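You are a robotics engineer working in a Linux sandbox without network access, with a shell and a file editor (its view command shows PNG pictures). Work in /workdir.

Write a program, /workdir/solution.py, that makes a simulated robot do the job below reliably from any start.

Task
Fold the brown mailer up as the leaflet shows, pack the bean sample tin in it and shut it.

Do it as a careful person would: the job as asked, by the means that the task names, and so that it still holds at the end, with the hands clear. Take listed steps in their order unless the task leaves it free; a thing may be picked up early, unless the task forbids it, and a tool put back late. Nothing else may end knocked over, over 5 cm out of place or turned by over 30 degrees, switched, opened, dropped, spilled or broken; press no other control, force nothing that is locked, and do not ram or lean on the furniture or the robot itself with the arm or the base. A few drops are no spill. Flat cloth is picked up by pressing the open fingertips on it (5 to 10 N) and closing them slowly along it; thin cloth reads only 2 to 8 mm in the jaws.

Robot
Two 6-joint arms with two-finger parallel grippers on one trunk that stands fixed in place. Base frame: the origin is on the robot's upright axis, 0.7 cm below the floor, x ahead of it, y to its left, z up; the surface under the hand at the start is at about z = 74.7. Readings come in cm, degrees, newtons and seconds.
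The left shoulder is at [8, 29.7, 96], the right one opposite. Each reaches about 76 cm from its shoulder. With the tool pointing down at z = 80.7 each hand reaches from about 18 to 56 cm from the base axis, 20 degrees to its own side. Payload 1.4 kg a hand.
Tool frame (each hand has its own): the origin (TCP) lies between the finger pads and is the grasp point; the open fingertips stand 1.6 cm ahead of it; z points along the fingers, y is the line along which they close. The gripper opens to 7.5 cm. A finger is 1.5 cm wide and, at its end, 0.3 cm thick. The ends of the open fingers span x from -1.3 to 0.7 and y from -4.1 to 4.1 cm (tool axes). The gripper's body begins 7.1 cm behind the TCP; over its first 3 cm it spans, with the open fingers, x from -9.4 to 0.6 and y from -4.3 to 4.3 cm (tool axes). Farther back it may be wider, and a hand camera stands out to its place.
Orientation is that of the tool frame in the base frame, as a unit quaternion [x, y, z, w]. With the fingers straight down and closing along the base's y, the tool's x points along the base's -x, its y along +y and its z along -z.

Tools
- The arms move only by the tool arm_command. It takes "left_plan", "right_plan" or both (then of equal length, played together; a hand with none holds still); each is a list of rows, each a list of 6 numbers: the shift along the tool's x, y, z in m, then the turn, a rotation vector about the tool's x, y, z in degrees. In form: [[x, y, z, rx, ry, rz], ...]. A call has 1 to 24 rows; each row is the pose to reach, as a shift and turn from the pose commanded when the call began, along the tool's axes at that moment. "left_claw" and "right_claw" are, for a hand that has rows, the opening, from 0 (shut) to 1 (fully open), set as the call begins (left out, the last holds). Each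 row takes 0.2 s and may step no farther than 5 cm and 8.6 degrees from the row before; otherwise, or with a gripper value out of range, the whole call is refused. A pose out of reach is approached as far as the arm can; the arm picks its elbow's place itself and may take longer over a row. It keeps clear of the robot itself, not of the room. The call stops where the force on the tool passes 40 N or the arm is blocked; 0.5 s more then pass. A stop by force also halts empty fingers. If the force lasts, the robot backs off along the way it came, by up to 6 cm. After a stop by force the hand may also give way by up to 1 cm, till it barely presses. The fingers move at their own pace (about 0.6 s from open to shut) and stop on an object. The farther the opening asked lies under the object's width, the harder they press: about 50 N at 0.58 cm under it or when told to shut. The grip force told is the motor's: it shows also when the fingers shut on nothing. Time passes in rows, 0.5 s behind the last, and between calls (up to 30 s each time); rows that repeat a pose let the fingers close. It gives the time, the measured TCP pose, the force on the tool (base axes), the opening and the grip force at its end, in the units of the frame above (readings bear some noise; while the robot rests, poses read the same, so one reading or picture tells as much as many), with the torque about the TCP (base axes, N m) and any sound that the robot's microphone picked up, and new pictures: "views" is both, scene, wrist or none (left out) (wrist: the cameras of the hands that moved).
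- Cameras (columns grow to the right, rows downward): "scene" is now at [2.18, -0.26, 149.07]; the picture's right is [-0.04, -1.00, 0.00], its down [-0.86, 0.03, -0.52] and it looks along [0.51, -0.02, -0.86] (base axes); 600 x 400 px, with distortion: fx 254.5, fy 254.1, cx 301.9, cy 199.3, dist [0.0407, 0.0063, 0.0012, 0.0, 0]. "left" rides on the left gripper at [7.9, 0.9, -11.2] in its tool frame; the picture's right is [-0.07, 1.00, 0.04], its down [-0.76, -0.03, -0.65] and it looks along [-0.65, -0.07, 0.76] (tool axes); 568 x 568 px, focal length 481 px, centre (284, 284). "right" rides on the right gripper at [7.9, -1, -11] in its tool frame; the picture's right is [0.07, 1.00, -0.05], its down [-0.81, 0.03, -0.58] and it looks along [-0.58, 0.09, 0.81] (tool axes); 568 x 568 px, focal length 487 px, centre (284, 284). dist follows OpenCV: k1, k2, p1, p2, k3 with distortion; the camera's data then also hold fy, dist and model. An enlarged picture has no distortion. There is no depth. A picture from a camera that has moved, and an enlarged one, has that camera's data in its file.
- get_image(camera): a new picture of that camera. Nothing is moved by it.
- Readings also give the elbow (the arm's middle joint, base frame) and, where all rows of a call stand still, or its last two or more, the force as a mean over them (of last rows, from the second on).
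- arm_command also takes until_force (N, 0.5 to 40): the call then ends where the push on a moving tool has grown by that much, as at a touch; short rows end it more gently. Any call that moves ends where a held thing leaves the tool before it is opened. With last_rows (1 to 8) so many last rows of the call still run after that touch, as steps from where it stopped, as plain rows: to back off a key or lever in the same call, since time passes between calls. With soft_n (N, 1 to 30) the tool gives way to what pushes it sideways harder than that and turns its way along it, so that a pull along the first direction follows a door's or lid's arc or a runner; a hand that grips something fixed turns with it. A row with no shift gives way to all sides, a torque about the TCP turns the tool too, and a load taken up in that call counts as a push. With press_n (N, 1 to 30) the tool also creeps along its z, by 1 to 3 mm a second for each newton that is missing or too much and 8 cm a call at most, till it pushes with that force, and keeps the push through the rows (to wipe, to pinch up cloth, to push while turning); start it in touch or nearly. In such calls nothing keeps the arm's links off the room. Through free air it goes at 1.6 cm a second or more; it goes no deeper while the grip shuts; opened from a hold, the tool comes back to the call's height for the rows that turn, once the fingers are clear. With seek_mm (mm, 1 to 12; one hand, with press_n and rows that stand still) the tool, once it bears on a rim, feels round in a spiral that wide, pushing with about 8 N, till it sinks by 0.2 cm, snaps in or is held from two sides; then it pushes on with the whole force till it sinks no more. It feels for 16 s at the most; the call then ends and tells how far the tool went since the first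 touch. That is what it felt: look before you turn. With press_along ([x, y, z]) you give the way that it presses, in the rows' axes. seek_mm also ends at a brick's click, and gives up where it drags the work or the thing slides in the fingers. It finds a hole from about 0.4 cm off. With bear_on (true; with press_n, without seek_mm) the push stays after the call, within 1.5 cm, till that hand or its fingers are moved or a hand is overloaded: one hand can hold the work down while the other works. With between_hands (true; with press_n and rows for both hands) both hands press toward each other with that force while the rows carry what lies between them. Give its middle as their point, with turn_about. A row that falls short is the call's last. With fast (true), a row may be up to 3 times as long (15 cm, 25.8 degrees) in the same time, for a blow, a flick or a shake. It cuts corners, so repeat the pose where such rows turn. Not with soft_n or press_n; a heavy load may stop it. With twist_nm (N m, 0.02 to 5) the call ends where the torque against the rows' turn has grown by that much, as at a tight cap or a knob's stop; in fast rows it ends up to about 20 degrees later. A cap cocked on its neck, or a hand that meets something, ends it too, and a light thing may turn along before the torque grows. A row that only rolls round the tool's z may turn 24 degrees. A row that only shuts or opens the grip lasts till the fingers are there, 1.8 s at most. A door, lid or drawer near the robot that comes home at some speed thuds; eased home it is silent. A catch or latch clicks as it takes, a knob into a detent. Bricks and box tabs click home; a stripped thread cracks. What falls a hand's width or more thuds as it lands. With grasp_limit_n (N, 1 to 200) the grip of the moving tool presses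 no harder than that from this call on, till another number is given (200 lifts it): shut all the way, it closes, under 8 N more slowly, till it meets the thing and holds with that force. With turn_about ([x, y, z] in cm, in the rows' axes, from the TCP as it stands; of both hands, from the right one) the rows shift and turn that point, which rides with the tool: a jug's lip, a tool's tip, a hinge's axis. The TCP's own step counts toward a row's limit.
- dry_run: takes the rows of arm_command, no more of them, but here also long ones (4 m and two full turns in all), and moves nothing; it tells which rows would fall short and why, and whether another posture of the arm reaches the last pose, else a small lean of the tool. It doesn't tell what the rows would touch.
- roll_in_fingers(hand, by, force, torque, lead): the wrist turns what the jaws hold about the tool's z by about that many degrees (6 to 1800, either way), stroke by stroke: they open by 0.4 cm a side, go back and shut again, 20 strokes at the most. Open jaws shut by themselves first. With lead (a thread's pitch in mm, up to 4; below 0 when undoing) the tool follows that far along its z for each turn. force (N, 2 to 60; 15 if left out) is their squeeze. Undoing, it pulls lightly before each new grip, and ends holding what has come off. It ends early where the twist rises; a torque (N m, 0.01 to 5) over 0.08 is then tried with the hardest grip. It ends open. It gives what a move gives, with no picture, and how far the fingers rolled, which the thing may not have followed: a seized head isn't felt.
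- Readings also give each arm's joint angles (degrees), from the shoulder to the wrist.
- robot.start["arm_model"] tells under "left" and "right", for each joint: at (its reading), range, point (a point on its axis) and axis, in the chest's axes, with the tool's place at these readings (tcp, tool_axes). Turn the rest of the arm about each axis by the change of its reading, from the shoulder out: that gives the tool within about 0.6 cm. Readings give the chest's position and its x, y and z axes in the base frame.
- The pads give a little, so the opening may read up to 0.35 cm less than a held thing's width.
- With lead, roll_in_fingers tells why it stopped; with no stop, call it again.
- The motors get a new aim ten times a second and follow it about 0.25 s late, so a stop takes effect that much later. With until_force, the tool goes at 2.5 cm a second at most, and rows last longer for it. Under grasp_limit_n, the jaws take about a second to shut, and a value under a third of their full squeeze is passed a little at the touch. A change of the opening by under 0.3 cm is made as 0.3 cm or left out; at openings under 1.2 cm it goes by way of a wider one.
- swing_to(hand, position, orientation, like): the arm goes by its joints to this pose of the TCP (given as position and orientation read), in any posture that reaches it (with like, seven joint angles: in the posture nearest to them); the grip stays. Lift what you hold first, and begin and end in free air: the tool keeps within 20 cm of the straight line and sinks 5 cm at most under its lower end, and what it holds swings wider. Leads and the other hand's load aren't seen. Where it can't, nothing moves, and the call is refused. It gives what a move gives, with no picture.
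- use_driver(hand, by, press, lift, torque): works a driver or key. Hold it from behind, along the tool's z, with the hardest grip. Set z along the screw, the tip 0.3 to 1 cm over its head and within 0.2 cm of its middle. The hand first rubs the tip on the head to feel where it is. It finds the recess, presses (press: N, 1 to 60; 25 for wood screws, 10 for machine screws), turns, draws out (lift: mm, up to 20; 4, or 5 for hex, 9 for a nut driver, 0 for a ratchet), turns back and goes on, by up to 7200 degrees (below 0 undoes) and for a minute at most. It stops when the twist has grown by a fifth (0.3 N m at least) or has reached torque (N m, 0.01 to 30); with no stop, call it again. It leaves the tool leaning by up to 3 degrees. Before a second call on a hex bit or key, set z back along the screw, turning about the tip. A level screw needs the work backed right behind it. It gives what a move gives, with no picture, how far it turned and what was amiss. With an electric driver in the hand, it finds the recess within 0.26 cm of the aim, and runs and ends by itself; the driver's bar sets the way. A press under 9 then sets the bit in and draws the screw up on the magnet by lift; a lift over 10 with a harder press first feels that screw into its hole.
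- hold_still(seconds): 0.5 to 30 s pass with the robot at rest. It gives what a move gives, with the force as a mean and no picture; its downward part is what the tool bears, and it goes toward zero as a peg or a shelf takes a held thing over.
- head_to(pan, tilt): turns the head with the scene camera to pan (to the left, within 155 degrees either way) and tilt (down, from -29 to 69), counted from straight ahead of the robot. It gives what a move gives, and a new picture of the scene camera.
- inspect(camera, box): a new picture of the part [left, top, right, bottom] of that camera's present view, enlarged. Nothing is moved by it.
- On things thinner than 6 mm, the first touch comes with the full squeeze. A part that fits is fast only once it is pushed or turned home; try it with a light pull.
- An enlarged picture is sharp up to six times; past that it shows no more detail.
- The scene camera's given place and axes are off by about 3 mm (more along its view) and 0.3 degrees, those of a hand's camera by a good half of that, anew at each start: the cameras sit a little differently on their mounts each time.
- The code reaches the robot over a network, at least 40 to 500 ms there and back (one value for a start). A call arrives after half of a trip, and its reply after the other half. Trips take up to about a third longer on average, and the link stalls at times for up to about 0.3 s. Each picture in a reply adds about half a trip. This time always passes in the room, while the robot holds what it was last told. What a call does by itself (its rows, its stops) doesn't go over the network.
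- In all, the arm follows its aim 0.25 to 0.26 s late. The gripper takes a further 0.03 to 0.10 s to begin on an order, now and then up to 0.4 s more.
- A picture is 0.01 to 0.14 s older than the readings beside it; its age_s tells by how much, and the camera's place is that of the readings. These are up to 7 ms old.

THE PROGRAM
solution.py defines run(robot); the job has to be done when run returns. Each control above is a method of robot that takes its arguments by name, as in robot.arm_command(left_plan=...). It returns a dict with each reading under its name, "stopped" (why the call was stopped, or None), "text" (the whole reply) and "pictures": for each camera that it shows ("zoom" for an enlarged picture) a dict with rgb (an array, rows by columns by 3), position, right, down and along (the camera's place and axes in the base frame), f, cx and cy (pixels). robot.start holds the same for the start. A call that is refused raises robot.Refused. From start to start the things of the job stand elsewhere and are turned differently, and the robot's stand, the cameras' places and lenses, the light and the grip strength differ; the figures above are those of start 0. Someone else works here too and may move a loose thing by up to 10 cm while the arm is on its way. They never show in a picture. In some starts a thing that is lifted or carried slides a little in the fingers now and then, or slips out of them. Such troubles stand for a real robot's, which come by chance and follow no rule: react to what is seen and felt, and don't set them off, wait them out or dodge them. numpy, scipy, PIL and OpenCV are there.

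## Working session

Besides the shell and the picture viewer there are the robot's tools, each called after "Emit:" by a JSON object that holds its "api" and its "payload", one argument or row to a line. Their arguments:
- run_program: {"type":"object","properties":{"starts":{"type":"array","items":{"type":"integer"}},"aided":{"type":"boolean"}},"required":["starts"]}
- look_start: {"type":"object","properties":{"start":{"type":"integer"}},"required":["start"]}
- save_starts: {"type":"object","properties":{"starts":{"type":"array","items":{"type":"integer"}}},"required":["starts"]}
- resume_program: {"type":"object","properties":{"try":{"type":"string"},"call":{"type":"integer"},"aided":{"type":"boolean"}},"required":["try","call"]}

Start 0 reads:
t: 0.0
left_position: [30.88, 25.31, 97.92]
left_orientation: [0.004, 1.0, 0.007, 0.008]
left_ft_force: [-0.3, 0.7, 0.7]
left_torque: [0.02, -0.02, -0.02]
left_finger_gap: 7.49
left_finger_force: 0.0
left_joint angles: [9.7, 4.6, 0.0, 99.8, 74.8, 91.0, 9.3]
left_elbow: [10.08, 29.3, 122.3]
right_position: [27.01, -5.22, 95.62]
right_orientation: [-0.008, 1.0, -0.002, 0.011]
right_ft_force: [0.1, -0.1, -0.4]
right_torque: [-0.04, -0.02, -0.02]
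right_finger_gap: 7.49
right_finger_force: 0.2
right_joint angles: [44.9, 17.7, 0.0, 89.3, 72.2, 91.1, 43.9]
right_elbow: [13.09, -22.89, 121.19]
chest position: [-0.01, -0.01, 96.0]
chest axes: [[1.0, 0.0, 0.0], [0.0, 1.0, 0.0], [0.0, 0.0, 1.0]]
head pan, tilt: [-2.2, 59.0]
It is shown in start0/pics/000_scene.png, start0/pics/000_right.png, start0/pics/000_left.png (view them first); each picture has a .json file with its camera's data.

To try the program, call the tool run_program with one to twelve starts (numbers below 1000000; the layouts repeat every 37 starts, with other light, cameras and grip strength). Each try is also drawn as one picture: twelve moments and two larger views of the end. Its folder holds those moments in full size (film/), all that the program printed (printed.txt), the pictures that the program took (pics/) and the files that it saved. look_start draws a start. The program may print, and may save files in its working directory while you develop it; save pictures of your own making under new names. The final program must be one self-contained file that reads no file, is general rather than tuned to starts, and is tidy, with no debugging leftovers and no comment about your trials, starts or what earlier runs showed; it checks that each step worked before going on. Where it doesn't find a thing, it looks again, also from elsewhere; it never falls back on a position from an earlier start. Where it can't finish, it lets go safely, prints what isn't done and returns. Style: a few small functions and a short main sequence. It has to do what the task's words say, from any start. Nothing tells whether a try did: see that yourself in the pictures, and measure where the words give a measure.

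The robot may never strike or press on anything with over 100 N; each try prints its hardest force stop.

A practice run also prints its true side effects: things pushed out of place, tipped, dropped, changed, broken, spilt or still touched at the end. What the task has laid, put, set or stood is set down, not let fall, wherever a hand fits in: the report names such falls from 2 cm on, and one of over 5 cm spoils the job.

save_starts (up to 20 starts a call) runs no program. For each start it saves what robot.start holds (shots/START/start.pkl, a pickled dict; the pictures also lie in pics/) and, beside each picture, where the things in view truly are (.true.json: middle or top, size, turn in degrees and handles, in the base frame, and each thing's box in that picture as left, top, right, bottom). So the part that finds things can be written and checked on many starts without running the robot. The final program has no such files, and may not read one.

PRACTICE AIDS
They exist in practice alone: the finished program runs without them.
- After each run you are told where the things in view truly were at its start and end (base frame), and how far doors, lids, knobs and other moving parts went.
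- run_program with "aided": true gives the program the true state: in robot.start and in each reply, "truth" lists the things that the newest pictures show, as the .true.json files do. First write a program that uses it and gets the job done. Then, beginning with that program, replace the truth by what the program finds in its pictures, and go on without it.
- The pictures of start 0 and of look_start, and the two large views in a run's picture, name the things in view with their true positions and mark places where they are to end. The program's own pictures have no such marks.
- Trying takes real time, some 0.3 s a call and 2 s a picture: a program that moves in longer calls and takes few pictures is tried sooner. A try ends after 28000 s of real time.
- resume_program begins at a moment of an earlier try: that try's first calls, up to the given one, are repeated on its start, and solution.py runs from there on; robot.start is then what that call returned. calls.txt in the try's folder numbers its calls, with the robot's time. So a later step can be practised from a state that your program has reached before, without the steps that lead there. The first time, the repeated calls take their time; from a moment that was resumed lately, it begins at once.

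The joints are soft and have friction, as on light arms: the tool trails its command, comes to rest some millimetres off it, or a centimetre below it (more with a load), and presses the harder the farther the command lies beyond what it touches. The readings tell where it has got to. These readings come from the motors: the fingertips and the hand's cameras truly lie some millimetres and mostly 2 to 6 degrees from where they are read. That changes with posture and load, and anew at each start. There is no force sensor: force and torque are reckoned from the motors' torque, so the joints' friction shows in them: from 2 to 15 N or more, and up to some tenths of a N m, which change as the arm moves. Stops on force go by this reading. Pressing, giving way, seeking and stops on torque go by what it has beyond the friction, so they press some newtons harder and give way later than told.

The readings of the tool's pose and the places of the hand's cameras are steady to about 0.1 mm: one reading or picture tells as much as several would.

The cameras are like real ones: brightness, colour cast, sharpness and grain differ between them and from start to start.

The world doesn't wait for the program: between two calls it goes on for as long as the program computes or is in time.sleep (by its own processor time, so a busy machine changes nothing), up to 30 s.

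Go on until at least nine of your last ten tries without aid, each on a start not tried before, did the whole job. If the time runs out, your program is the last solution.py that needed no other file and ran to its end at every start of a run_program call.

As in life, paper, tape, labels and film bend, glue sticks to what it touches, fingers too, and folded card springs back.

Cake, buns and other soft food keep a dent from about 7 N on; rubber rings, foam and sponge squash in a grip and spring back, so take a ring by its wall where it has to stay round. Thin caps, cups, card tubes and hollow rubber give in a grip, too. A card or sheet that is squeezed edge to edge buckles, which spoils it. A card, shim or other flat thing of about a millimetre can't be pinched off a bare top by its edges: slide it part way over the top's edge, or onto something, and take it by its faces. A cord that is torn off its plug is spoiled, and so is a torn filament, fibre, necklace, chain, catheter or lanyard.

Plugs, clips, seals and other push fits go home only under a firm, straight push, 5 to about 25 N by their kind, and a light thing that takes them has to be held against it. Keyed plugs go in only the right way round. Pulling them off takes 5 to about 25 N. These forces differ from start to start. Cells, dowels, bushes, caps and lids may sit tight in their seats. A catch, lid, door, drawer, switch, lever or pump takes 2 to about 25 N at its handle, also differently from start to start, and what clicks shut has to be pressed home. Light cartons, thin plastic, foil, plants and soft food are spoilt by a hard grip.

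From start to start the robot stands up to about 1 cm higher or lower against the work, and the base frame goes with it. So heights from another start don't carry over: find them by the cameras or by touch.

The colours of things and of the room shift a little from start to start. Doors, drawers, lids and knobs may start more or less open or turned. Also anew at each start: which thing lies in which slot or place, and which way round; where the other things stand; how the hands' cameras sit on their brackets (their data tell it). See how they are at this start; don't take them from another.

```bash
cd /workdir; ls -laR . | head -50; cat start0/pics/*.json; nproc; free -g; python3 -V; pip list 2>/dev/null | head -80
```

```text
.:
total 16
drwxr-xr-x  4 agent agent 4096 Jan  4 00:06 .
drwxr-xr-x 22 root  root  4096 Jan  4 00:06 ..
drwxr-xr-x  2 agent agent 4096 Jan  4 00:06 pics
drwxr-xr-x  3 agent agent 4096 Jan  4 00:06 start0

./pics:
total 8
drwxr-xr-x 2 agent agent 4096 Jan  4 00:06 .
drwxr-xr-x 4 agent agent 4096 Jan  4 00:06 ..

./start0:
total 12
drwxr-xr-x 3 agent agent 4096 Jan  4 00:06 .
drwxr-xr-x 4 agent agent 4096 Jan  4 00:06 ..
drwxr-xr-x 2 agent agent 4096 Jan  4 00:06 pics

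./start0/pics:
total 1176
drwxr-xr-x 2 agent agent   4096 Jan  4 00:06 .
drwxr-xr-x 3 agent agent   4096 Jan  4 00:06 ..
-rw-r--r-- 1 agent agent    196 Jan  1  1970 000_left.json
-rw-r--r-- 1 agent agent 425294 Jan  1  1970 000_left.png
-rw-r--r-- 1 agent agent    196 Jan  1  1970 000_right.json
-rw-r--r-- 1 agent agent 426019 Jan  1  1970 000_right.png
-rw-r--r-- 1 agent agent    269 Jan  1  1970 000_scene.json
-rw-r--r-- 1 agent agent 327411 Jan  1  1970 000_scene.png
{"position": [22.86, 26.17, 108.95], "right": [0.075, 0.9969, -0.0224], "down": [0.748, -0.0415, 0.6624], "along": [0.6594, -0.0665, -0.7488], "f": 480.8, "cx": 284.0, "cy": 284.0, "age_s": 0.027}{"position": [18.89, -6.33, 106.39], "right": [-0.0896, 0.9949, 0.0484], "down": [0.7971, 0.0425, 0.6023], "along": [0.5971, 0.0925, -0.7968], "f": 487.2, "cx": 284.0, "cy": 284.0, "age_s": 0.053}{"position": [2.18, -0.26, 149.07], "right": [-0.038, -0.9993, 0.0], "down": [-0.8565, 0.0326, -0.5151], "along": [0.5147, -0.0196, -0.8572], "f": 254.5, "cx": 301.9, "cy": 199.3, "fy": 254.1, "dist": [0.0407, 0.0063, 0.0012, 0.0, 0], "model": "radial", "age_s": 0.054}2
               total        used        free      shared  buff/cache   available
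Mem:               3           0           3           0           0           3
Swap:              0           0           0
Python 3.13.15
```

View /workdir/start0/pics/000_scene.png

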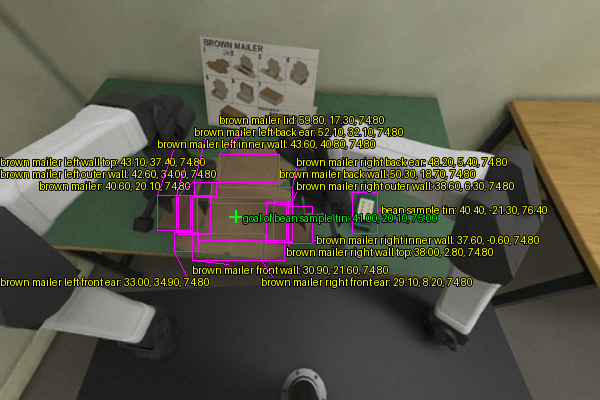

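View /workdir/start0/pics/000_right.png

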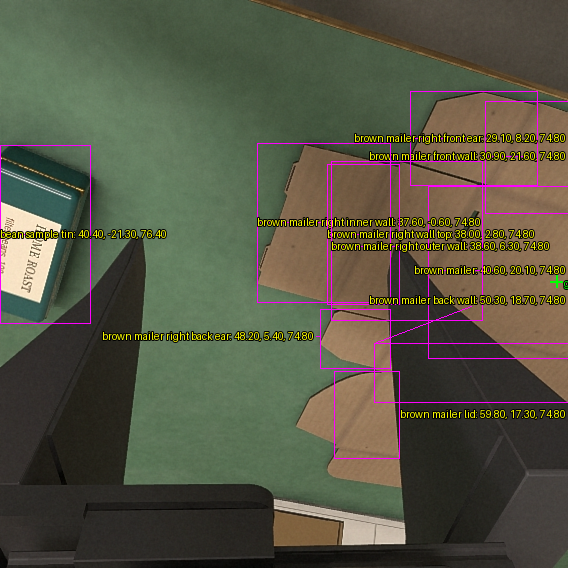

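View /workdir/start0/pics/000_left.png

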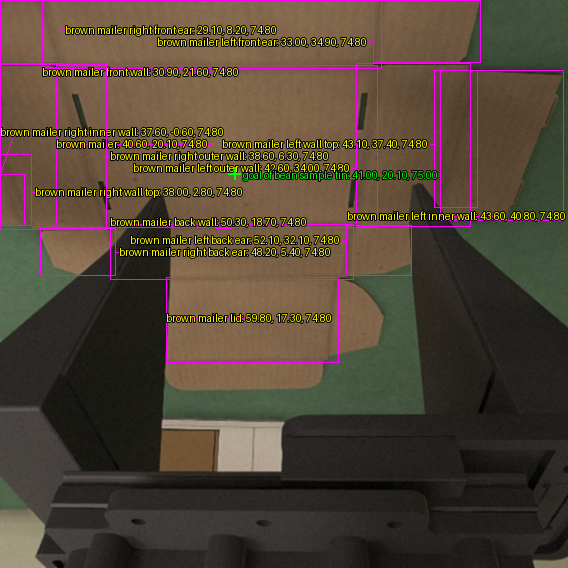

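Emit:
{"api": "save_starts", "payload": {
  "starts": [0,1,2,3,4,5,6,7,8,9,10,11,12,13,14,15,16,17,18,19]
}}

```text
shots/0: start.pkl, pics/000_scene.true.json, pics/000_right.true.json, pics/000_left.true.json
shots/1: start.pkl, pics/000_scene.true.json, pics/000_right.true.json, pics/000_left.true.json
shots/2: start.pkl, pics/000_scene.true.json, pics/000_right.true.json, pics/000_left.true.json
shots/3: start.pkl, pics/000_scene.true.json, pics/000_right.true.json, pics/000_left.true.json
shots/4: start.pkl, pics/000_scene.true.json, pics/000_right.true.json, pics/000_left.true.json
shots/5: start.pkl, pics/000_scene.true.json, pics/000_right.true.json, pics/000_left.true.json
shots/6: start.pkl, pics/000_scene.true.json, pics/000_right.true.json, pics/000_left.true.json
shots/7: start.pkl, pics/000_scene.true.json, pics/000_right.true.json, pics/000_left.true.json
shots/8: start.pkl, pics/000_scene.true.json, pics/000_right.true.json, pics/000_left.true.json
shots/9: start.pkl, pics/000_scene.true.json, pics/000_right.true.json, pics/000_left.true.json
shots/10: start.pkl, pics/000_scene.true.json, pics/000_right.true.json, pics/000_left.true.json
shots/11: start.pkl, pics/000_scene.true.json, pics/000_right.true.json, pics/000_left.true.json
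shots/12: start.pkl, pics/000_scene.true.json, pics/000_right.true.json, pics/000_left.true.json
shots/13: start.pkl, pics/000_scene.true.json, pics/000_right.true.json, pics/000_left.true.json
shots/14: start.pkl, pics/000_scene.true.json, pics/000_right.true.json, pics/000_left.true.json
shots/15: start.pkl, pics/000_scene.true.json, pics/000_right.true.json, pics/000_left.true.json
shots/16: start.pkl, pics/000_scene.true.json, pics/000_right.true.json, pics/000_left.true.json
shots/17: start.pkl, pics/000_scene.true.json, pics/000_right.true.json, pics/000_left.true.json
shots/18: start.pkl, pics/000_scene.true.json, pics/000_right.true.json, pics/000_left.true.json
shots/19: start.pkl, pics/000_scene.true.json, pics/000_right.true.json, pics/000_left.true.json
```

```bash
cd /workdir; cat > solution.py <<'E'
import numpy as np, pickle
def run(robot):
    print([a for a in dir(robot)])
    print({k:v for k,v in robot.start.items() if k!='pictures'})
    r=robot.inspect(camera='scene',box=[190,30,330,135])
    print(r['text'])
    r=robot.head_to(pan=6,tilt=33)
    for b in ([235,150,365,240],[240,150,305,200],[295,150,360,200],[240,185,305,235],[295,185,360,235]):
        r=robot.inspect(camera='scene',box=b)
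E
```

```text
(no output)
```

Emit:
{"api": "run_program", "payload": {
  "starts": [0],
  "aided": true
}}

```text
start 0: the program ran to its end; ended at 3 s after 7 calls; force stops 0; side effects: none; picture: runs/002_start0/film.png
truly, at the start (base frame, cm): brown mailer middle [40.6, 20.1, 74.8], turned -98.0 degrees; bean sample tin middle [40.4, -21.3, 76.4], turned -19.0 degrees; brown mailer inside top [41.0, 20.1, 75.0], turned -98.0 degrees; brown mailer front wall middle [30.9, 21.6, 74.8], turned to 0.0 degrees (shut 90.0, open 0.0); brown mailer right inner wall middle [37.6, -0.6, 74.8], turned to 0.0 degrees (shut 90.0, open 0.0); brown mailer right wall top middle [38.0, 2.8, 74.8], turned to 0.0 degrees (shut 90.0, open 0.0); brown mailer right front ear middle [29.1, 8.2, 74.8], turned to -0.0 degrees (shut 90.0, open 0.0); brown mailer left front ear middle [33.0, 34.9, 74.8], turned to -0.0 degrees (shut 90.0, open 0.0); brown mailer right outer wall middle [38.6, 6.3, 74.8], turned to 0.0 degrees (shut 90.0, open 0.0); brown mailer left outer wall middle [42.6, 34.0, 74.8], turned to 0.0 degrees (shut 90.0, open 0.0); brown mailer left wall top middle [43.1, 37.4, 74.8], turned to 0.0 degrees (shut 90.0, open 0.0); brown mailer left inner wall middle [43.6, 40.8, 74.8], turned to 0.0 degrees (shut 90.0, open 0.0); brown mailer back wall middle [50.3, 18.7, 74.8], turned to -0.0 degrees (shut 90.0, open 0.0); brown mailer right back ear middle [48.2, 5.4, 74.8], turned to 0.0 degrees (shut 90.0, open 0.0); brown mailer left back ear middle [52.1, 32.1, 74.8], turned to 0.0 degrees (shut 90.0, open 0.0); brown mailer lid middle [59.8, 17.3, 74.8], turned to -0.0 degrees (shut 90.0, open 0.0)
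truly, at the end (base frame, cm): brown mailer middle [40.6, 20.1, 74.8], turned -98.0 degrees; bean sample tin middle [40.4, -21.3, 76.4], turned -19.0 degrees; brown mailer inside top [41.0, 20.1, 75.0], turned -98.0 degrees; brown mailer front wall middle [30.9, 21.6, 74.8], turned to 0.0 degrees (shut 90.0, open 0.0); brown mailer right inner wall middle [37.6, -0.6, 74.8], turned to 0.0 degrees (shut 90.0, open 0.0); brown mailer right wall top middle [38.0, 2.8, 74.8], turned to 0.0 degrees (shut 90.0, open 0.0); brown mailer right front ear middle [29.1, 8.2, 74.8], turned to -0.0 degrees (shut 90.0, open 0.0); brown mailer left front ear middle [33.0, 34.9, 74.8], turned to -0.0 degrees (shut 90.0, open 0.0); brown mailer right outer wall middle [38.6, 6.3, 74.8], turned to 0.0 degrees (shut 90.0, open 0.0); brown mailer left outer wall middle [42.6, 34.0, 74.8], turned to 0.0 degrees (shut 90.0, open 0.0); brown mailer left wall top middle [43.1, 37.4, 74.8], turned to 0.0 degrees (shut 90.0, open 0.0); brown mailer left inner wall middle [43.6, 40.8, 74.8], turned to 0.0 degrees (shut 90.0, open 0.0); brown mailer back wall middle [50.3, 18.7, 74.8], turned to -0.0 degrees (shut 90.0, open 0.0); brown mailer right back ear middle [48.2, 5.4, 74.8], turned to 0.0 degrees (shut 90.0, open 0.0); brown mailer left back ear middle [52.1, 32.1, 74.8], turned to 0.0 degrees (shut 90.0, open 0.0); brown mailer lid middle [59.8, 17.3, 74.8], turned to -0.0 degrees (shut 90.0, open 0.0)
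truly, parts that move: brown mailer front wall turns from 90 (shut) to 0 (open) degrees: 0 at the start, 0 to 0 on the way, 0 at the end; brown mailer right inner wall turns from 90 (shut) to 0 (open) degrees: 0 at the start, 0 to 0 on the way, 0 at the end; brown mailer right wall top turns from 90 (shut) to 0 (open) degrees: 0 at the start, 0 to 0 on the way, 0 at the end; brown mailer right front ear turns from 90 (shut) to 0 (open) degrees: -0 at the start, -0 to -0 on the way, -0 at the end; brown mailer left front ear turns from 90 (shut) to 0 (open) degrees: -0 at the start, -0 to -0 on the way, -0 at the end; brown mailer right outer wall turns from 90 (shut) to 0 (open) degrees: 0 at the start, 0 to 0 on the way, 0 at the end; brown mailer left outer wall turns from 90 (shut) to 0 (open) degrees: 0 at the start, 0 to 0 on the way, 0 at the end; brown mailer left wall top turns from 90 (shut) to 0 (open) degrees: 0 at the start, 0 to 0 on the way, 0 at the end
0.0, 'shut_open': [90.0, 0.0]}, {'name': 'brown mailer left inner wall', 'centre': [43.6, 40.8, 74.8], 'handles': [[43.9, 43.1, 74.8]], 'moves': 'turns', 'axis': [0.99, -0.14, 0.0], 'pivot': [43.2, 37.8, 74.8], 'now': 0.0, 'shut_open': [90.0, 0.0]}, {'name': 'brown mailer back wall', 'centre': [50.3, 18.7, 74.8], 'moves': 'turns', 'axis': [-0.14, -0.99, 0.0], 'pivot': [47.2, 19.2, 74.8], 'now': -0.0, 'shut_open': [90.0, 0.0]}, {'name': 'brown mailer right back ear', 'centre': [48.2, 5.4, 74.8], 'handles': [[47.5, 3.0, 74.8]], 'moves': 'turns', 'axis': [-0.99, 0.14, 0.0], 'pivot': [48.8, 8.3, 74.8], 'now': 0.0, 'shut_open': [90.0, 0.0]}, {'name': 'brown mailer left back ear', 'centre': [52.1, 32.1, 74.8], 'handles': [[52.1, 34.6, 74.8]], 'moves': 'turns', 'axis': [0.99, -0.14, 0.0], 'pivot': [51.9, 29.1, 74.8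], 'now': 0.0, 'shut_open': [90.0, 0.0]}, {'name': 'brown mailer lid', 'centre': [59.8, 17.3, 74.8], 'moves': 'turns', 'axis': [-0.14, -0.99, 0.0], 'pivot': [53.4, 18.3, 74.8], 'now': -0.0, 'shut_open': [90.0, 0.0]}], 'arm_model': {'left': {'at': [9.71, 4.6, 0.0, 99.85, 74.83, 90.97, 9.26], 'range': [[-148.0, 173.0], [-88.0, 118.0], [0.0, 0.0], [2.0, 175.0], [-88.0, 88.0], [2.0, 178.0], [-118.0, 118.0]], 'point': [[6.0, 30.0, -4.09], [7.97, 29.66, 0.0], [7.97, 29.66, 0.0], [10.06, 29.3, 26.32], [34.92, 25.05, 26.01], [38.9, 24.37, 18.67], [35.07, 25.09, 15.09]], 'axis': [[0.0, 0.0, -1.0], [0.1687, 0.9857, 0.0], [0.0, 0.0, 0.0], [0.1687, 0.9857, 0.0], [0.1687, 0.9857, 0.0], [0.9856, -0.1687, 0.0128], [-0.0154, -0.0146, 0.9998]], 'slides': [False, False, False, False, False, False, False], 'tcp': [30.87, 25.31, 1.92], 'tool_axes': [[-0.9999, 0.0079, -0.0153], [0.0077, 0.9999, 0.0147], [0.0154, 0.0146, -0.9998]]}, 'right': {'at': [44.86, 17.69, 0.0, 89.31, 72.25, 91.05, 43.95], 'range': [[-148.0, 173.0], [-88.0, 118.0], [0.0, 0.0], [2.0, 175.0], [-88.0, 88.0], [2.0, 178.0], [-118.0, 118.0]], 'point': [[6.0, -30.0, -4.09], [7.42, -28.59, 0.0], [7.42, -28.59, 0.0], [13.1, -22.93, 25.15], [30.95, -5.16, 23.73], [33.82, -2.31, 16.38], [31.1, -5.11, 12.8]], 'axis': [[0.0, 0.0, 1.0], [-0.7054, 0.7088, 0.0], [0.0, 0.0, 0.0], [-0.7054, 0.7088, 0.0], [-0.7054, 0.7088, 0.0], [-0.7087, -0.7053, -0.0132], [0.0223, -0.0037, -0.9997]], 'slides': [False, False, False, False, False, False, False], 'tcp': [27.0, -5.23, -0.39], 'tool_axes': [[-0.9996, -0.0158, -0.0223], [-0.0158, 0.9999, -0.0041], [0.0223, -0.0037, -0.9997]]}}}
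3.84 times; it has an f, cx and cy of its own
```

```bash
cd /workdir; ls -R runs/002_start0; cat runs/002_start0/printed.txt | cut -c1-6000; cat runs/002_start0/calls.txt; cat shots/0/pics/000_scene.true.json; ls shots/0/pics
```

```text
runs/002_start0:
calls.txt
film
film.png
pics
printed.txt
solution.py

runs/002_start0/film:
00_0s.png
01_0s.png
02_0s.png
03_2s.png
04_2s.png
05_2s.png
06_2s.png
07_2s.png
08_2s.png
09_3s.png
10_3s.png
11_3s.png

runs/002_start0/pics:
000_left.json
000_left.png
000_right.json
000_right.png
000_scene.json
000_scene.png
001_zoom.json
001_zoom.png
002_scene.json
002_scene.png
003_zoom.json
003_zoom.png
004_zoom.json
004_zoom.png
005_zoom.json
005_zoom.png
006_zoom.json
006_zoom.png
007_zoom.json
007_zoom.png
['Refused', '__class__', '__copy__', '__deepcopy__', '__delattr__', '__dict__', '__dir__', '__doc__', '__eq__', '__firstlineno__', '__format__', '__ge__', '__getattr__', '__getattribute__', '__getstate__', '__gt__', '__hash__', '__init__', '__init_subclass__', '__le__', '__lt__', '__module__', '__ne__', '__new__', '__reduce__', '__reduce_ex__', '__repr__', '__setattr__', '__sizeof__', '__static_attributes__', '__str__', '__subclasshook__', '__weakref__', '_answer', '_n', 'start']
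{'stopped': None, 'text': 't: 0.0\nleft_position: [30.88, 25.31, 97.92]\nleft_orientation: [0.004, 1.0, 0.007, 0.008]\nleft_ft_force: [-0.3, 0.7, 0.7]\nleft_torque: [0.02, -0.02, -0.02]\nleft_finger_gap: 7.49\nleft_finger_force: 0.0\nleft_joint angles: [9.7, 4.6, 0.0, 99.8, 74.8, 91.0, 9.3]\nleft_elbow: [10.08, 29.3, 122.3]\nright_position: [27.01, -5.22, 95.62]\nright_orientation: [-0.008, 1.0, -0.002, 0.011]\nright_ft_force: [0.1, -0.1, -0.4]\nright_torque: [-0.04, -0.02, -0.02]\nright_finger_gap: 7.49\nright_finger_force: 0.2\nright_joint angles: [44.9, 17.7, 0.0, 89.3, 72.2, 91.1, 43.9]\nright_elbow: [13.09, -22.89, 121.19]\nchest position: [-0.01, -0.01, 96.0]\nchest axes: [[1.0, 0.0, 0.0], [0.0, 1.0, 0.0], [0.0, 0.0, 1.0]]\nhead pan, tilt: [-2.2, 59.0]', 't': 0.0, 'left_position': [30.88, 25.31, 97.92], 'left_orientation': [0.004, 1.0, 0.007, 0.008], 'left_ft_force': [-0.3, 0.7, 0.7], 'left_torque': [0.02, -0.02, -0.02], 'left_finger_gap': 7.49, 'left_finger_force': 0.0, 'left_joint angles': [9.7, 4.6, 0.0, 99.8, 74.8, 91.0, 9.3], 'left_elbow': [10.08, 29.3, 122.3], 'right_position': [27.01, -5.22, 95.62], 'right_orientation': [-0.008, 1.0, -0.002, 0.011], 'right_ft_force': [0.1, -0.1, -0.4], 'right_torque': [-0.04, -0.02, -0.02], 'right_finger_gap': 7.49, 'right_finger_force': 0.2, 'right_joint angles': [44.9, 17.7, 0.0, 89.3, 72.2, 91.1, 43.9], 'right_elbow': [13.09, -22.89, 121.19], 'chest position': [-0.01, -0.01, 96.0], 'chest axes': [[1.0, 0.0, 0.0], [0.0, 1.0, 0.0], [0.0, 0.0, 1.0]], 'head pan, tilt': [-2.2, 59.0], 'truth': [{'name': 'brown mailer', 'centre': [40.6, 20.1, 74.8], 'size': [21.6, 13.3, 0.3], 'yaw': -98.0, 'tilt': 0, 'foot_top_z': [74.7, 75.0]}, {'name': 'bean sample tin', 'centre': [40.4, -21.3, 76.4], 'size': [12.5, 5.5, 3.4], 'yaw': -19.0, 'tilt':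 0, 'foot_top_z': [74.7, 78.1]}, {'name': 'brown mailer inside', 'top': [41.0, 20.1, 75.0], 'size': [17.2, 10.6], 'yaw': -98.0}, {'name': 'brown mailer front wall', 'centre': [30.9, 21.6, 74.8], 'moves': 'turns', 'axis': [0.14, 0.99, 0.0], 'pivot': [34.0, 21.1, 74.8], 'now': 0.0, 'shut_open': [90.0, 0.0]}, {'name': 'brown mailer right inner wall', 'centre': [37.6, -0.6, 74.8], 'handles': [[37.2, -2.9, 74.8]], 'moves': 'turns', 'axis': [-0.99, 0.14, 0.0], 'pivot': [38.0, 2.5, 74.8], 'now': 0.0, 'shut_open': [90.0, 0.0]}, {'name': 'brown mailer right wall top', 'centre': [38.0, 2.8, 74.8], 'moves': 'turns', 'axis': [-0.99, 0.14, 0.0], 'pivot': [38.1, 3.2, 74.8], 'now': 0.0, 'shut_open': [90.0, 0.0]}, {'name': 'brown mailer right front ear', 'centre': [29.1, 8.2, 74.8], 'handles': [[29.1, 5.7, 74.8]], 'moves': 'turns', 'axis': [-0.99, 0.14, 0.0], 'pivot': [29.3, 11.2, 74.8], 'now': -0.0, 'shut_open': [90.0, 0.0]}, {'name': 'brown mailer left front ear', 'centre': [33.0, 34.9, 74.8], 'handles': [[33.7, 37.3, 74.8]], 'moves': 'turns', 'axis': [0.99, -0.14, 0.0], 'pivot': [32.3, 32.0, 74.8], 'now': -0.0, 'shut_open': [90.0, 0.0]}, {'name': 'brown mailer right outer wall', 'centre': [38.6, 6.3, 74.8], 'moves': 'turns', 'axis': [-0.99, 0.14, 0.0], 'pivot': [39.0, 9.4, 74.8], 'now': 0.0, 'shut_open': [90.0, 0.0]}, {'name': 'brown mailer left outer wall', 'centre': [42.6, 34.0, 74.8], 'moves': 'turns', 'axis': [0.99, -0.14, 0.0], 'pivot': [42.1, 30.9, 74.8], 'now': 0.0, 'shut_open': [90.0, 0.0]}, {'name': 'brown mailer left wall top', 'centre': [43.1, 37.4, 74.8], 'moves': 'turns', 'axis': [0.99, -0.14, 0.0], 'pivot': [43.1, 37.1, 74.8], 'now': 0.0, 'shut_open': [90.0, 0.0]}, {'name': 'brown mailer left inner wall', 'centre': [43.6, 40.8, 74.8], 'handles': [[43.9, 43.1, 74.8]], 'moves':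 'turns', 'axis': [0.99, -0.14, 0.0], 'pivot': [43.2, 37.8, 74.8], 'now': 0.0, 'shut_open': [90.0, 0.0]}, {'name': 'brown mailer back wall', 'centre': [50.3, 18.7, 74.8], 'moves': 'turns', 'axis': [-0.14, -0.99, 0.0], 'pivot': [47.2, 19.2, 74.8], 'now': -0.0, 'shut_open': [90.0, 0.0]}, {'name': 'brown mailer right back ear', 'centre': [48.2, 5.4, 74.8], 'handles': [[47.5, 3.0, 74.8]], 'moves': 'turns', 'axis': [-0.99, 0.14, 0.0], 'pivot': [48.8, 8.3, 74.8], 'now': 0.0, 'shut_open': [90.0, 0.0]}, {'name': 'brown mailer left back ear', 'centre': [52.1, 32.1, 74.8], 'handles': [[52.1, 34.6, 74.8]], 'moves': 'turns', 'axis': [0.99, -0.14, 0.0], 'pivot': [51.9, 29.1, 74.8], 'now': 0.0, 'shut_open': [90.0, 0.0]}, {'name': 'brown mailer lid', 'centre': [59.8, 17.3, 74.8], 'moves': 'turns', 'axis': [-0.14, -0.99, 0.0], 'pivot': [53.4, 18.3, 74.8], 'now': -0.0, 'shut_open': [90.0, 0.0]}], 'arm_model': {'left': {'at': [9.71, 4.6, 0.0, 99.85, 74.83, 90.97, 9.26], 'range': [[-148.0, 173.0], [-88.0, 118.0], [0.0, 0.0], [2.0, 175.0], [-88.0, 88.0], [2.0, 178.0], [-118.0, 118.0]], 'point': [[6.0, 30.0, -4.09], [7.97, 29.66, 0.0], [7.97, 29.66, 0.0], [10.06, 29.3, 26.32], [34.92, 25.05, 26.01], [38.9, 24.37, 18.67], [35.07, 25.09, 15.09]], 'axis': [[0.0, 0.0, -1.0], [0.1687, 0.9857, 0.0], [0.0, 0.0, 0.0], [0.1687, 0.9857, 0.0], [0.1687, 0.9857, 0.0], [0.9856, -0.1687, 0.0128], [-0.0154, -0.0146, 0.9998]], 'slides': [False, False, False, False, False, False, False], 'tcp': [30.87, 25.31, 1.92], 'tool_axes': [[-0.9999, 0.0079, -0.0153], [0.0077, 0.9999, 0.0147], [0.0154, 0.0146, -0.9998]]}, 'right': {'at': [44.86, 17.69, 0.0, 89.31, 72.25, 91.05, 43.95], 'range': [[-148.0, 173.0], [-88.0, 118.0], [0.0, 0.0], [2.0, 175.0], [-88.0, 88.0], [2.0, 178.0], [-118.0, 118.0]], 'point': [[6.0, -30.0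, -4.09], [7.42, -28.59, 0.0], [7.42, -28.59, 0.0], [13.1, -22.93, 25.15], [30.95, -5.16, 23.73], [33.82, -2.31, 16.38], [31.1, -5.11, 12.8]], 'axis': [[0.0, 0.0, 1.0], [-0.7054, 0.7088, 0.0], [0.0, 0.0, 0.0], [-0.7054, 0.7088, 0.0], [-0.7054, 0.7088, 0.0], [-0.7087, -0.7053, -0.0132], [0.0223, -0.0037, -0.9997]], 'slides': [False, False, False, False, False, False, False], 'tcp': [27.0, -5.23, -0.39], 'tool_axes': [[-0.9996, -0.0158, -0.0223], [-0.0158, 0.9999, -0.0041], [0.0223, -0.0037, -0.9997]]}}}
3.84 times; it has an f, cx and cy of its own
1 0.1 s inspect
2 1.7 s head_to
3 2.0 s inspect
4 2.3 s inspect
5 2.6 s inspect
6 2.9 s inspect
7 3.2 s inspect
{"time_s": 0.0, "things": [{"name": "brown mailer", "centre": [40.6, 20.1, 74.8], "size": [21.6, 13.3, 0.3], "yaw": -98.0, "tilt": 0, "foot_top_z": [74.7, 75.0], "box": [197, 197, 273, 240]}, {"name": "bean sample tin", "centre": [40.4, -21.3, 76.4], "size": [12.5, 5.5, 3.4], "yaw": -19.0, "tilt": 0, "foot_top_z": [74.7, 78.1], "box": [352, 192, 377, 233]}, {"name": "brown mailer inside", "top": [41.0, 20.1, 75.0], "size": [17.2, 10.6], "yaw": -98.0}, {"name": "brown mailer front wall", "centre": [30.9, 21.6, 74.8], "moves": "turns", "axis": [0.14, 0.99, 0.0], "pivot": [34.0, 21.1, 74.8], "now": 0.0, "shut_open": [90.0, 0.0], "box": [192, 233, 265, 260]}, {"name": "brown mailer right inner wall", "centre": [37.6, -0.6, 74.8], "handles": [[37.2, -2.9, 74.8]], "moves": "turns", "axis": [-0.99, 0.14, 0.0], "pivot": [38.0, 2.5, 74.8], "now": 0.0, "shut_open": [90.0, 0.0], "box": [288, 206, 312, 243]}, {"name": "brown mailer right wall top", "centre": [38.0, 2.8, 74.8], "moves": "turns", "axis": [-0.99, 0.14, 0.0], "pivot": [38.1, 3.2, 74.8], "now": 0.0, "shut_open": [90.0, 0.0], "box": [286, 206, 292, 241]}, {"name": "brown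 mailer right front ear", "centre": [29.1, 8.2, 74.8], "handles": [[29.1, 5.7, 74.8]], "moves": "turns", "axis": [-0.99, 0.14, 0.0], "pivot": [29.3, 11.2, 74.8], "now": -0.0, "shut_open": [90.0, 0.0], "box": [261, 240, 284, 260]}, {"name": "brown mailer left front ear", "centre": [33.0, 34.9, 74.8], "handles": [[33.7, 37.3, 74.8]], "moves": "turns", "axis": [0.99, -0.14, 0.0], "pivot": [32.3, 32.0, 74.8], "now": -0.0, "shut_open": [90.0, 0.0], "box": [174, 232, 198, 251]}, {"name": "brown mailer right outer wall", "centre": [38.6, 6.3, 74.8], "moves": "turns", "axis": [-0.99, 0.14, 0.0], "pivot": [39.0, 9.4, 74.8], "now": 0.0, "shut_open": [90.0, 0.0], "box": [266, 202, 292, 242]}, {"name": "brown mailer left outer wall", "centre": [42.6, 34.0, 74.8], "moves": "turns", "axis": [0.99, -0.14, 0.0], "pivot": [42.1, 30.9, 74.8], "now": 0.0, "shut_open": [90.0, 0.0], "box": [178, 195, 210, 234]}, {"name": "brown mailer left wall top", "centre": [43.1, 37.4, 74.8], "moves": "turns", "axis": [0.99, -0.14, 0.0], "pivot": [43.1, 37.1, 74.8], "now": 0.0, "shut_open": [90.0, 0.0], "box": [176, 195, 192, 231]}, {"name": "brown mailer left inner wall", "centre": [43.6, 40.8, 74.8], "handles": [[43.9, 43.1, 74.8]], "moves": "turns", "axis": [0.99, -0.14, 0.0], "pivot": [43.2, 37.8, 74.8], "now": 0.0, "shut_open": [90.0, 0.0], "box": [157, 195, 190, 230]}, {"name": "brown mailer back wall", "centre": [50.3, 18.7, 74.8], "moves": "turns", "axis": [-0.14, -0.99, 0.0], "pivot": [47.2, 19.2, 74.8], "now": -0.0, "shut_open": [90.0, 0.0], "box": [211, 182, 275, 203]}, {"name": "brown mailer right back ear", "centre": [48.2, 5.4, 74.8], "handles": [[47.5, 3.0, 74.8]], "moves": "turns", "axis": [-0.99, 0.14, 0.0], "pivot": [48.8, 8.3, 74.8], "now": 0.0, "shut_open": [90.0, 0.0], "box": [273, 187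, 292, 204]}, {"name": "brown mailer left back ear", "centre": [52.1, 32.1, 74.8], "handles": [[52.1, 34.6, 74.8]], "moves": "turns", "axis": [0.99, -0.14, 0.0], "pivot": [51.9, 29.1, 74.8], "now": 0.0, "shut_open": [90.0, 0.0], "box": [194, 182, 216, 196]}, {"name": "brown mailer lid", "centre": [59.8, 17.3, 74.8], "moves": "turns", "axis": [-0.14, -0.99, 0.0], "pivot": [53.4, 18.3, 74.8], "now": -0.0, "shut_open": [90.0, 0.0], "box": [219, 154, 279, 187]}]}000_left.json
000_left.png
000_left.true.json
000_right.json
000_right.png
000_right.true.json
000_scene.json
000_scene.png
000_scene.true.json
```

View /workdir/runs/002_start0/film.png

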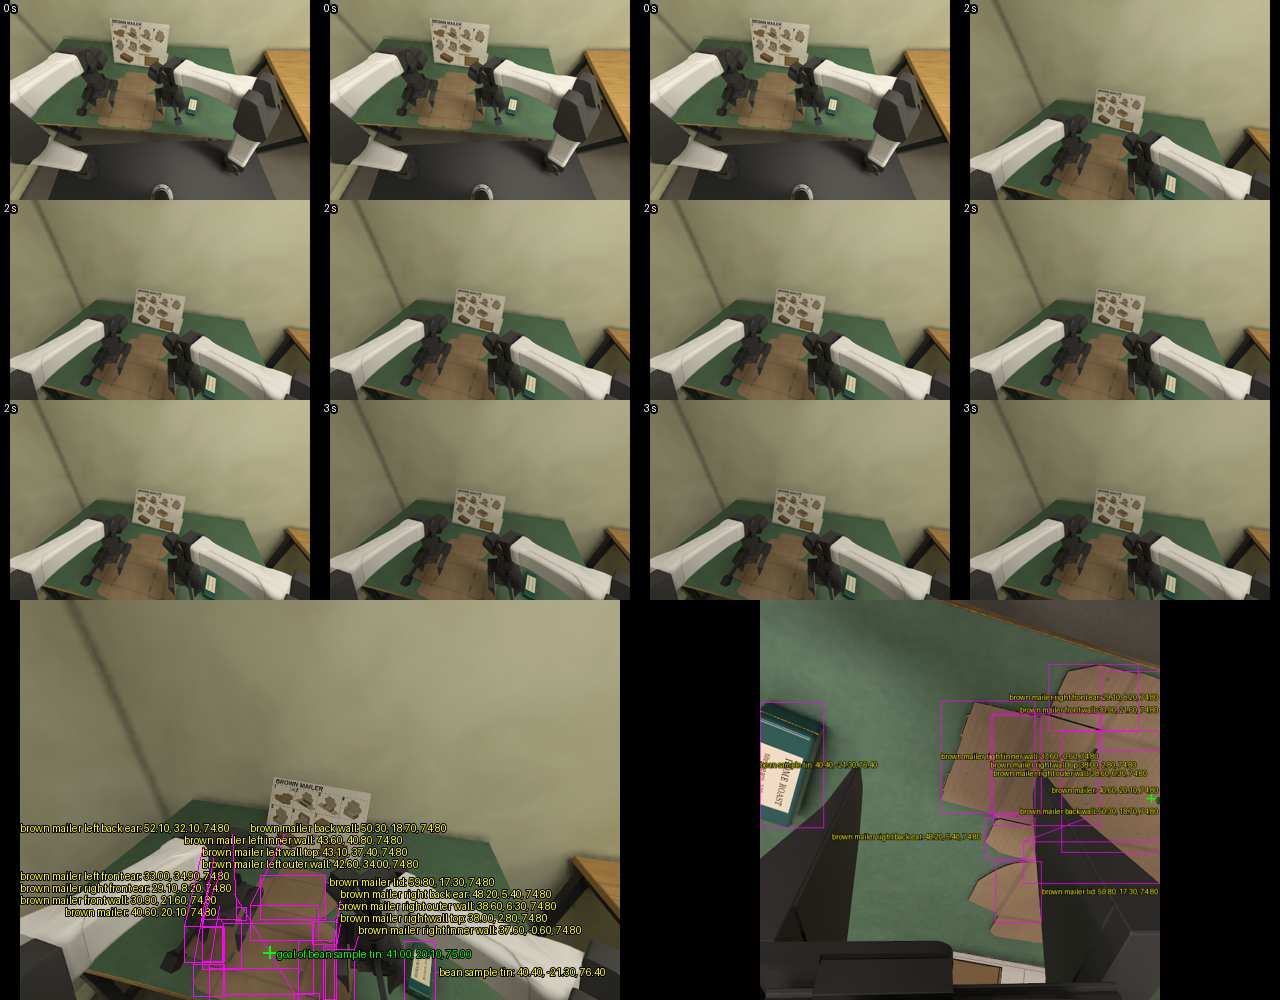

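View /workdir/runs/002_start0/pics/001_zoom.png

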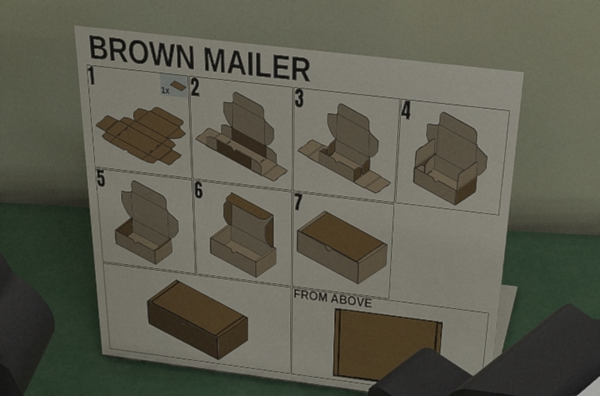

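```bash
cd /workdir; cat > /tmp/m.py <<'E'
import pickle, json, numpy as np
from PIL import Image
ims=[]
for s in range(20):
    d=pickle.load(open(f'shots/{s}/start.pkl','rb'))
    ims.append(d['pictures']['scene']['rgb'][0:300,70:530])
    t=json.load(open(f'shots/{s}/pics/000_scene.true.json'))['things']
    T={x['name']:x for x in t}
    m=T['brown mailer'];tin=T.get('bean sample tin',{})
    fw=T['brown mailer front wall']
    print(s,m['centre'],m['size'],m['yaw'],'H %.1f'%(2*np.linalg.norm(np.subtract(fw['centre'],fw['pivot']))),tin.get('centre'),tin.get('size'),tin.get('yaw'),[n for n in T if not n.startswith('brown mailer') and n!='bean sample tin'], [x['now'] for x in t if 'now' in x and abs(x['now'])>0])
Image.fromarray(np.vstack([np.hstack(ims[i*4:i*4+4]) for i in range(5)])).save('/tmp/all.png')
E
python3 /tmp/m.py
```

```text
0 [40.6, 20.1, 74.8] [21.6, 13.3, 0.3] -98.0 H 6.3 [40.4, -21.3, 76.4] [12.5, 5.5, 3.4] -19.0 [] []
1 [41.1, 19.9, 73.4] [21.6, 13.3, 0.3] -22.0 H 6.3 [69.8, 0.4, 75.0] [12.5, 5.5, 3.4] -65.0 [] []
2 [27.5, 22.9, 74.2] [21.6, 13.3, 0.3] -75.0 H 6.3 [63.4, 22.1, 75.8] [12.5, 5.5, 3.4] 79.0 [] []
3 [37.5, -1.5, 75.0] [21.6, 13.3, 0.3] -86.0 H 6.2 [57.6, -26.7, 76.5] [12.5, 5.5, 3.4] -24.0 [] []
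4 [34.8, 10.8, 73.6] [21.6, 13.3, 0.3] -18.0 H 6.3 [58.4, -18.2, 75.2] [12.5, 5.5, 3.4] 92.0 [] []
5 [30.5, 7.9, 73.7] [21.6, 13.3, 0.3] -46.0 H 6.2 [61.6, -13.5, 75.2] [12.5, 5.5, 3.4] -175.0 [] []
6 [45.3, -1.1, 73.2] [21.6, 13.3, 0.3] -55.0 H 6.3 [64.2, -27.4, 74.8] [12.5, 5.5, 3.4] 135.0 [] []
7 [33.2, 15.4, 73.5] [21.6, 13.3, 0.3] -83.0 H 6.3 [50.2, -12.4, 75.0] [12.5, 5.5, 3.4] -62.0 [] []
8 [32.1, 0.8, 73.3] [21.6, 13.3, 0.3] -41.0 H 6.2 [55.7, -23.4, 74.9] [12.5, 5.5, 3.4] -167.0 [] []
9 [30.9, 15.1, 73.2] [21.6, 13.3, 0.3] -64.0 H 6.3 [65.7, 2.9, 74.8] [12.5, 5.5, 3.4] 35.0 [] []
10 [43.0, 7.8, 73.7] [21.6, 13.3, 0.3] -48.0 H 6.2 [70.7, 3.5, 75.3] [12.5, 5.5, 3.4] 148.0 [] []
11 [29.8, 6.3, 74.2] [21.6, 13.3, 0.3] -39.0 H 6.1 [62.7, 9.0, 75.8] [12.5, 5.5, 3.4] 149.0 [] []
12 [44.6, 0.9, 73.5] [21.6, 13.3, 0.3] -33.0 H 6.3 [73.0, -34.0, 75.0] [12.5, 5.5, 3.4] -172.0 [] []
13 [37.8, 7.5, 74.4] [21.6, 13.3, 0.3] -59.0 H 6.3 [61.8, -21.2, 75.9] [12.5, 5.5, 3.4] -91.0 [] []
14 [33.2, 5.3, 74.8] [21.6, 13.3, 0.3] -52.0 H 6.3 [58.8, -2.2, 76.4] [12.5, 5.5, 3.4] 129.0 [] []
15 [42.0, 17.8, 74.9] [21.6, 13.3, 0.3] -93.0 H 6.4 [52.7, -18.1, 76.4] [12.5, 5.5, 3.4] 7.0 [] []
16 [29.7, 18.2, 74.1] [21.6, 13.3, 0.3] -30.0 H 6.3 [66.8, 13.7, 75.7] [12.5, 5.5, 3.4] 26.0 [] []
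17 [30.7, 11.9, 74.5] [21.6, 13.3, 0.3] -9.0 H 6.3 [59.6, -8.2, 76.1] [12.5, 5.5, 3.4] -93.0 ['leaflet'] []
18 [36.6, 10.4, 73.9] [21.6, 13.3, 0.3] -54.0 H 6.2 [54.8, -18.5, 75.4] [12.5, 5.5, 3.4] -71.0 [] []
19 [32.3, 12.7, 74.6] [21.6, 13.3, 0.3] -45.0 H 6.2 [65.0, 18.4, 76.1] [12.5, 5.5, 3.4] 39.0 [] []
```

View /tmp/all.png

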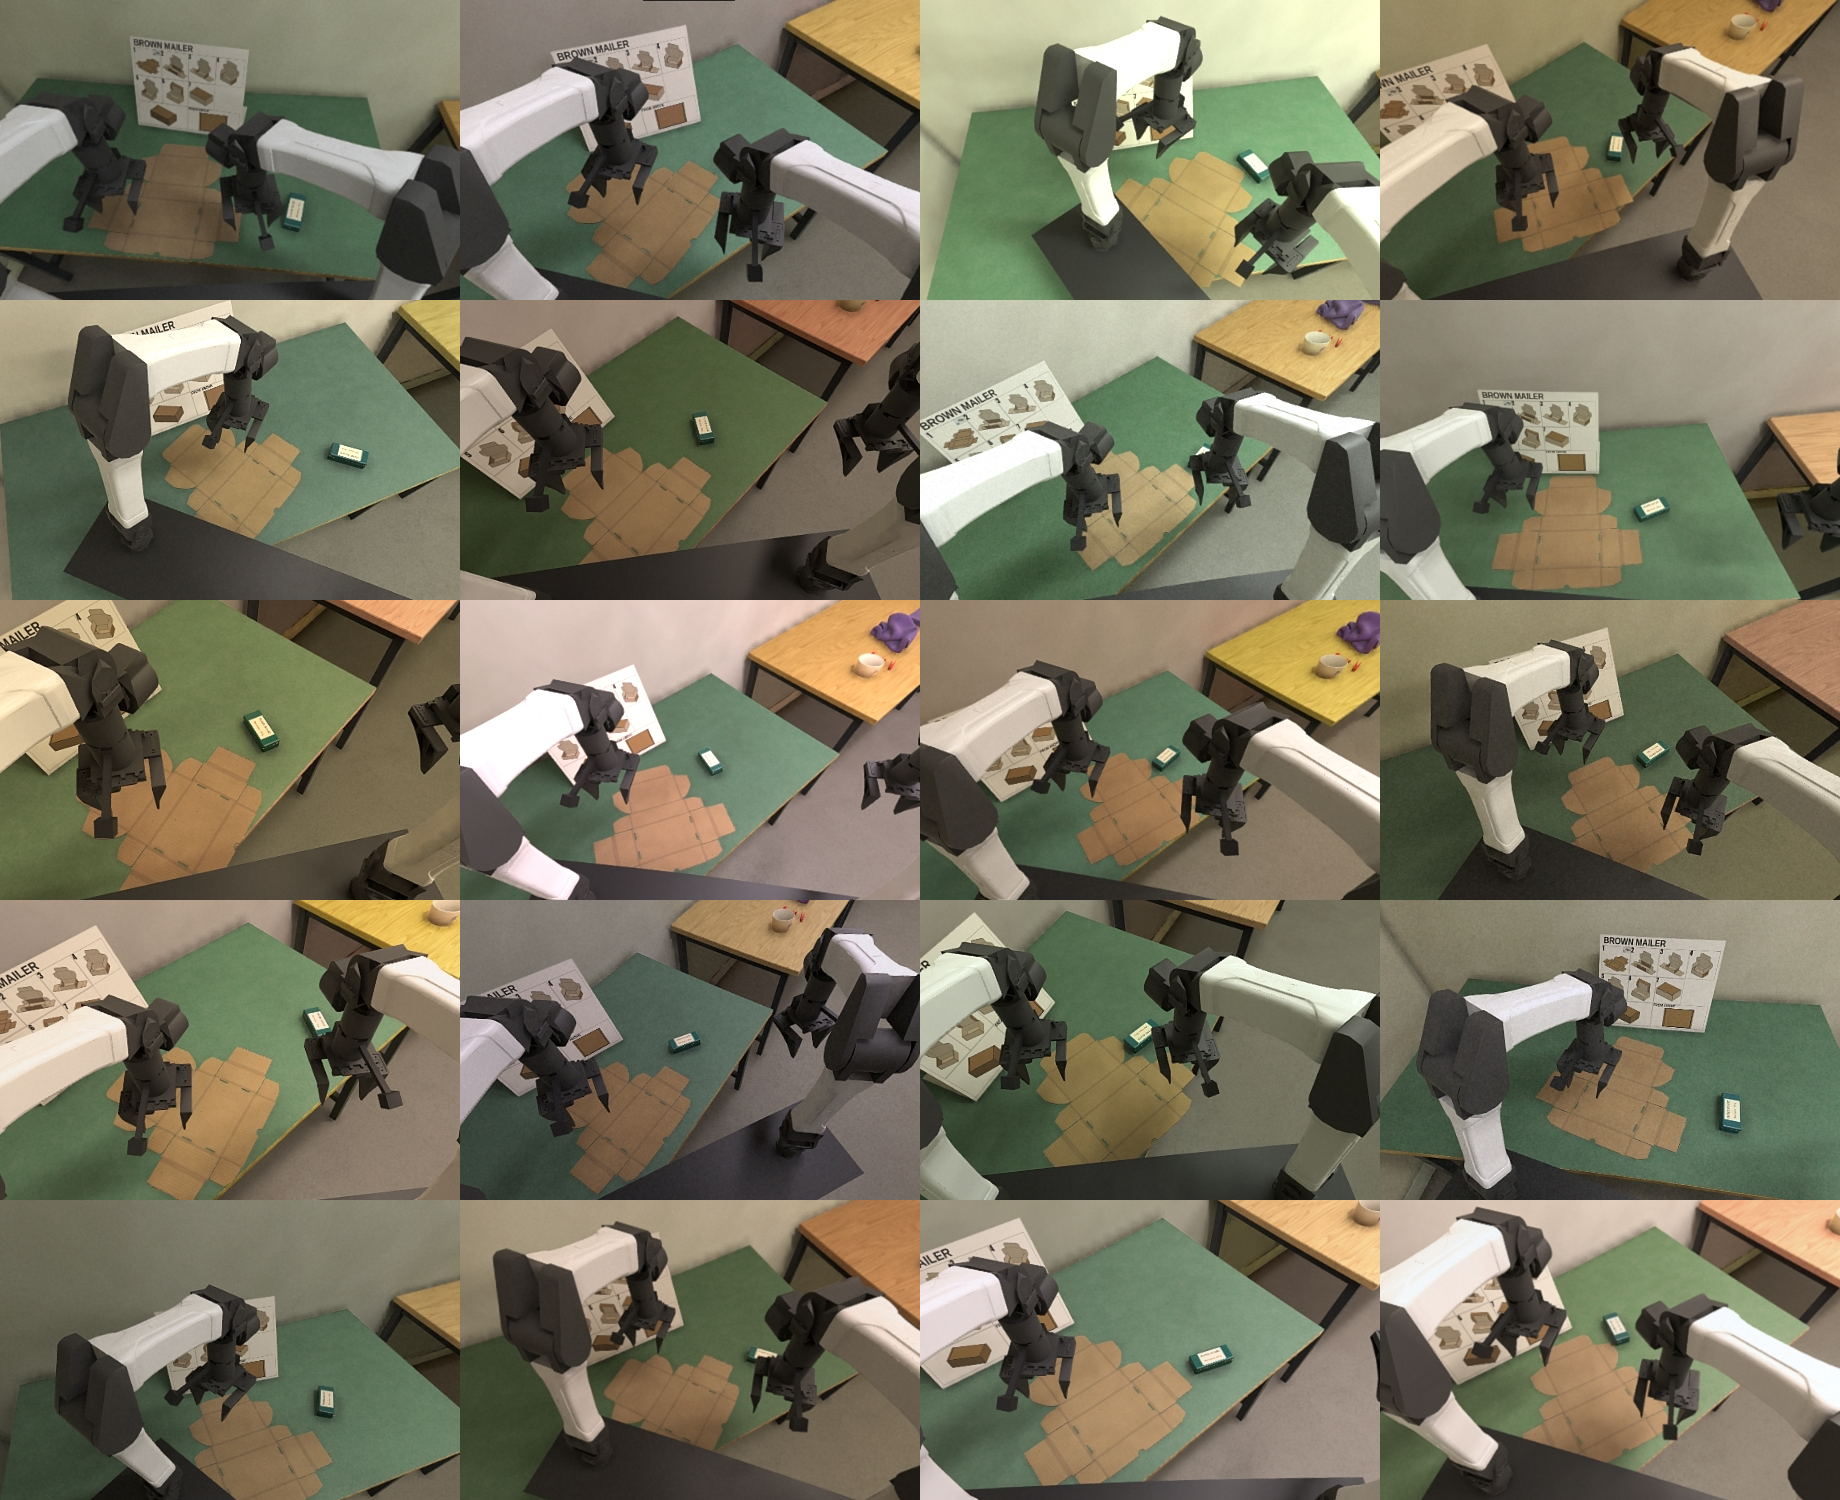

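```bash
cd /workdir; cat > solution.py <<'E'
import numpy as np, pickle, time
def run(robot):
    for b in ([200,42,260,82],[255,45,315,85],[200,72,260,112],[245,75,305,115],[200,95,260,135]):
        r=robot.inspect(camera='scene',box=b)
        print(r['text'], r['pictures']['zoom']['rgb'].shape, {k:v for k,v in r['pictures']['zoom'].items() if k!='rgb'})
    r=robot.swing_to(hand='left',position=[22,58,100],orientation=[-0.38,0.92,0,0])
    print(r['text'])
    r=robot.swing_to(hand='right',position=[30,-35,100],orientation=[0,1,0,0])
    print(r['text'])
    r=robot.head_to(pan=23,tilt=58)
    for b in ([185,120,425,280],[200,125,320,205],[290,125,410,205],[200,190,320,270],[290,190,410,270]):
        r=robot.inspect(camera='scene',box=b)
    print(robot.dry_run(left_plan=[[0,0,.1,0,0,0],[-.6,0,.1,0,0,0]]))
E
```

```text
(no output)
```

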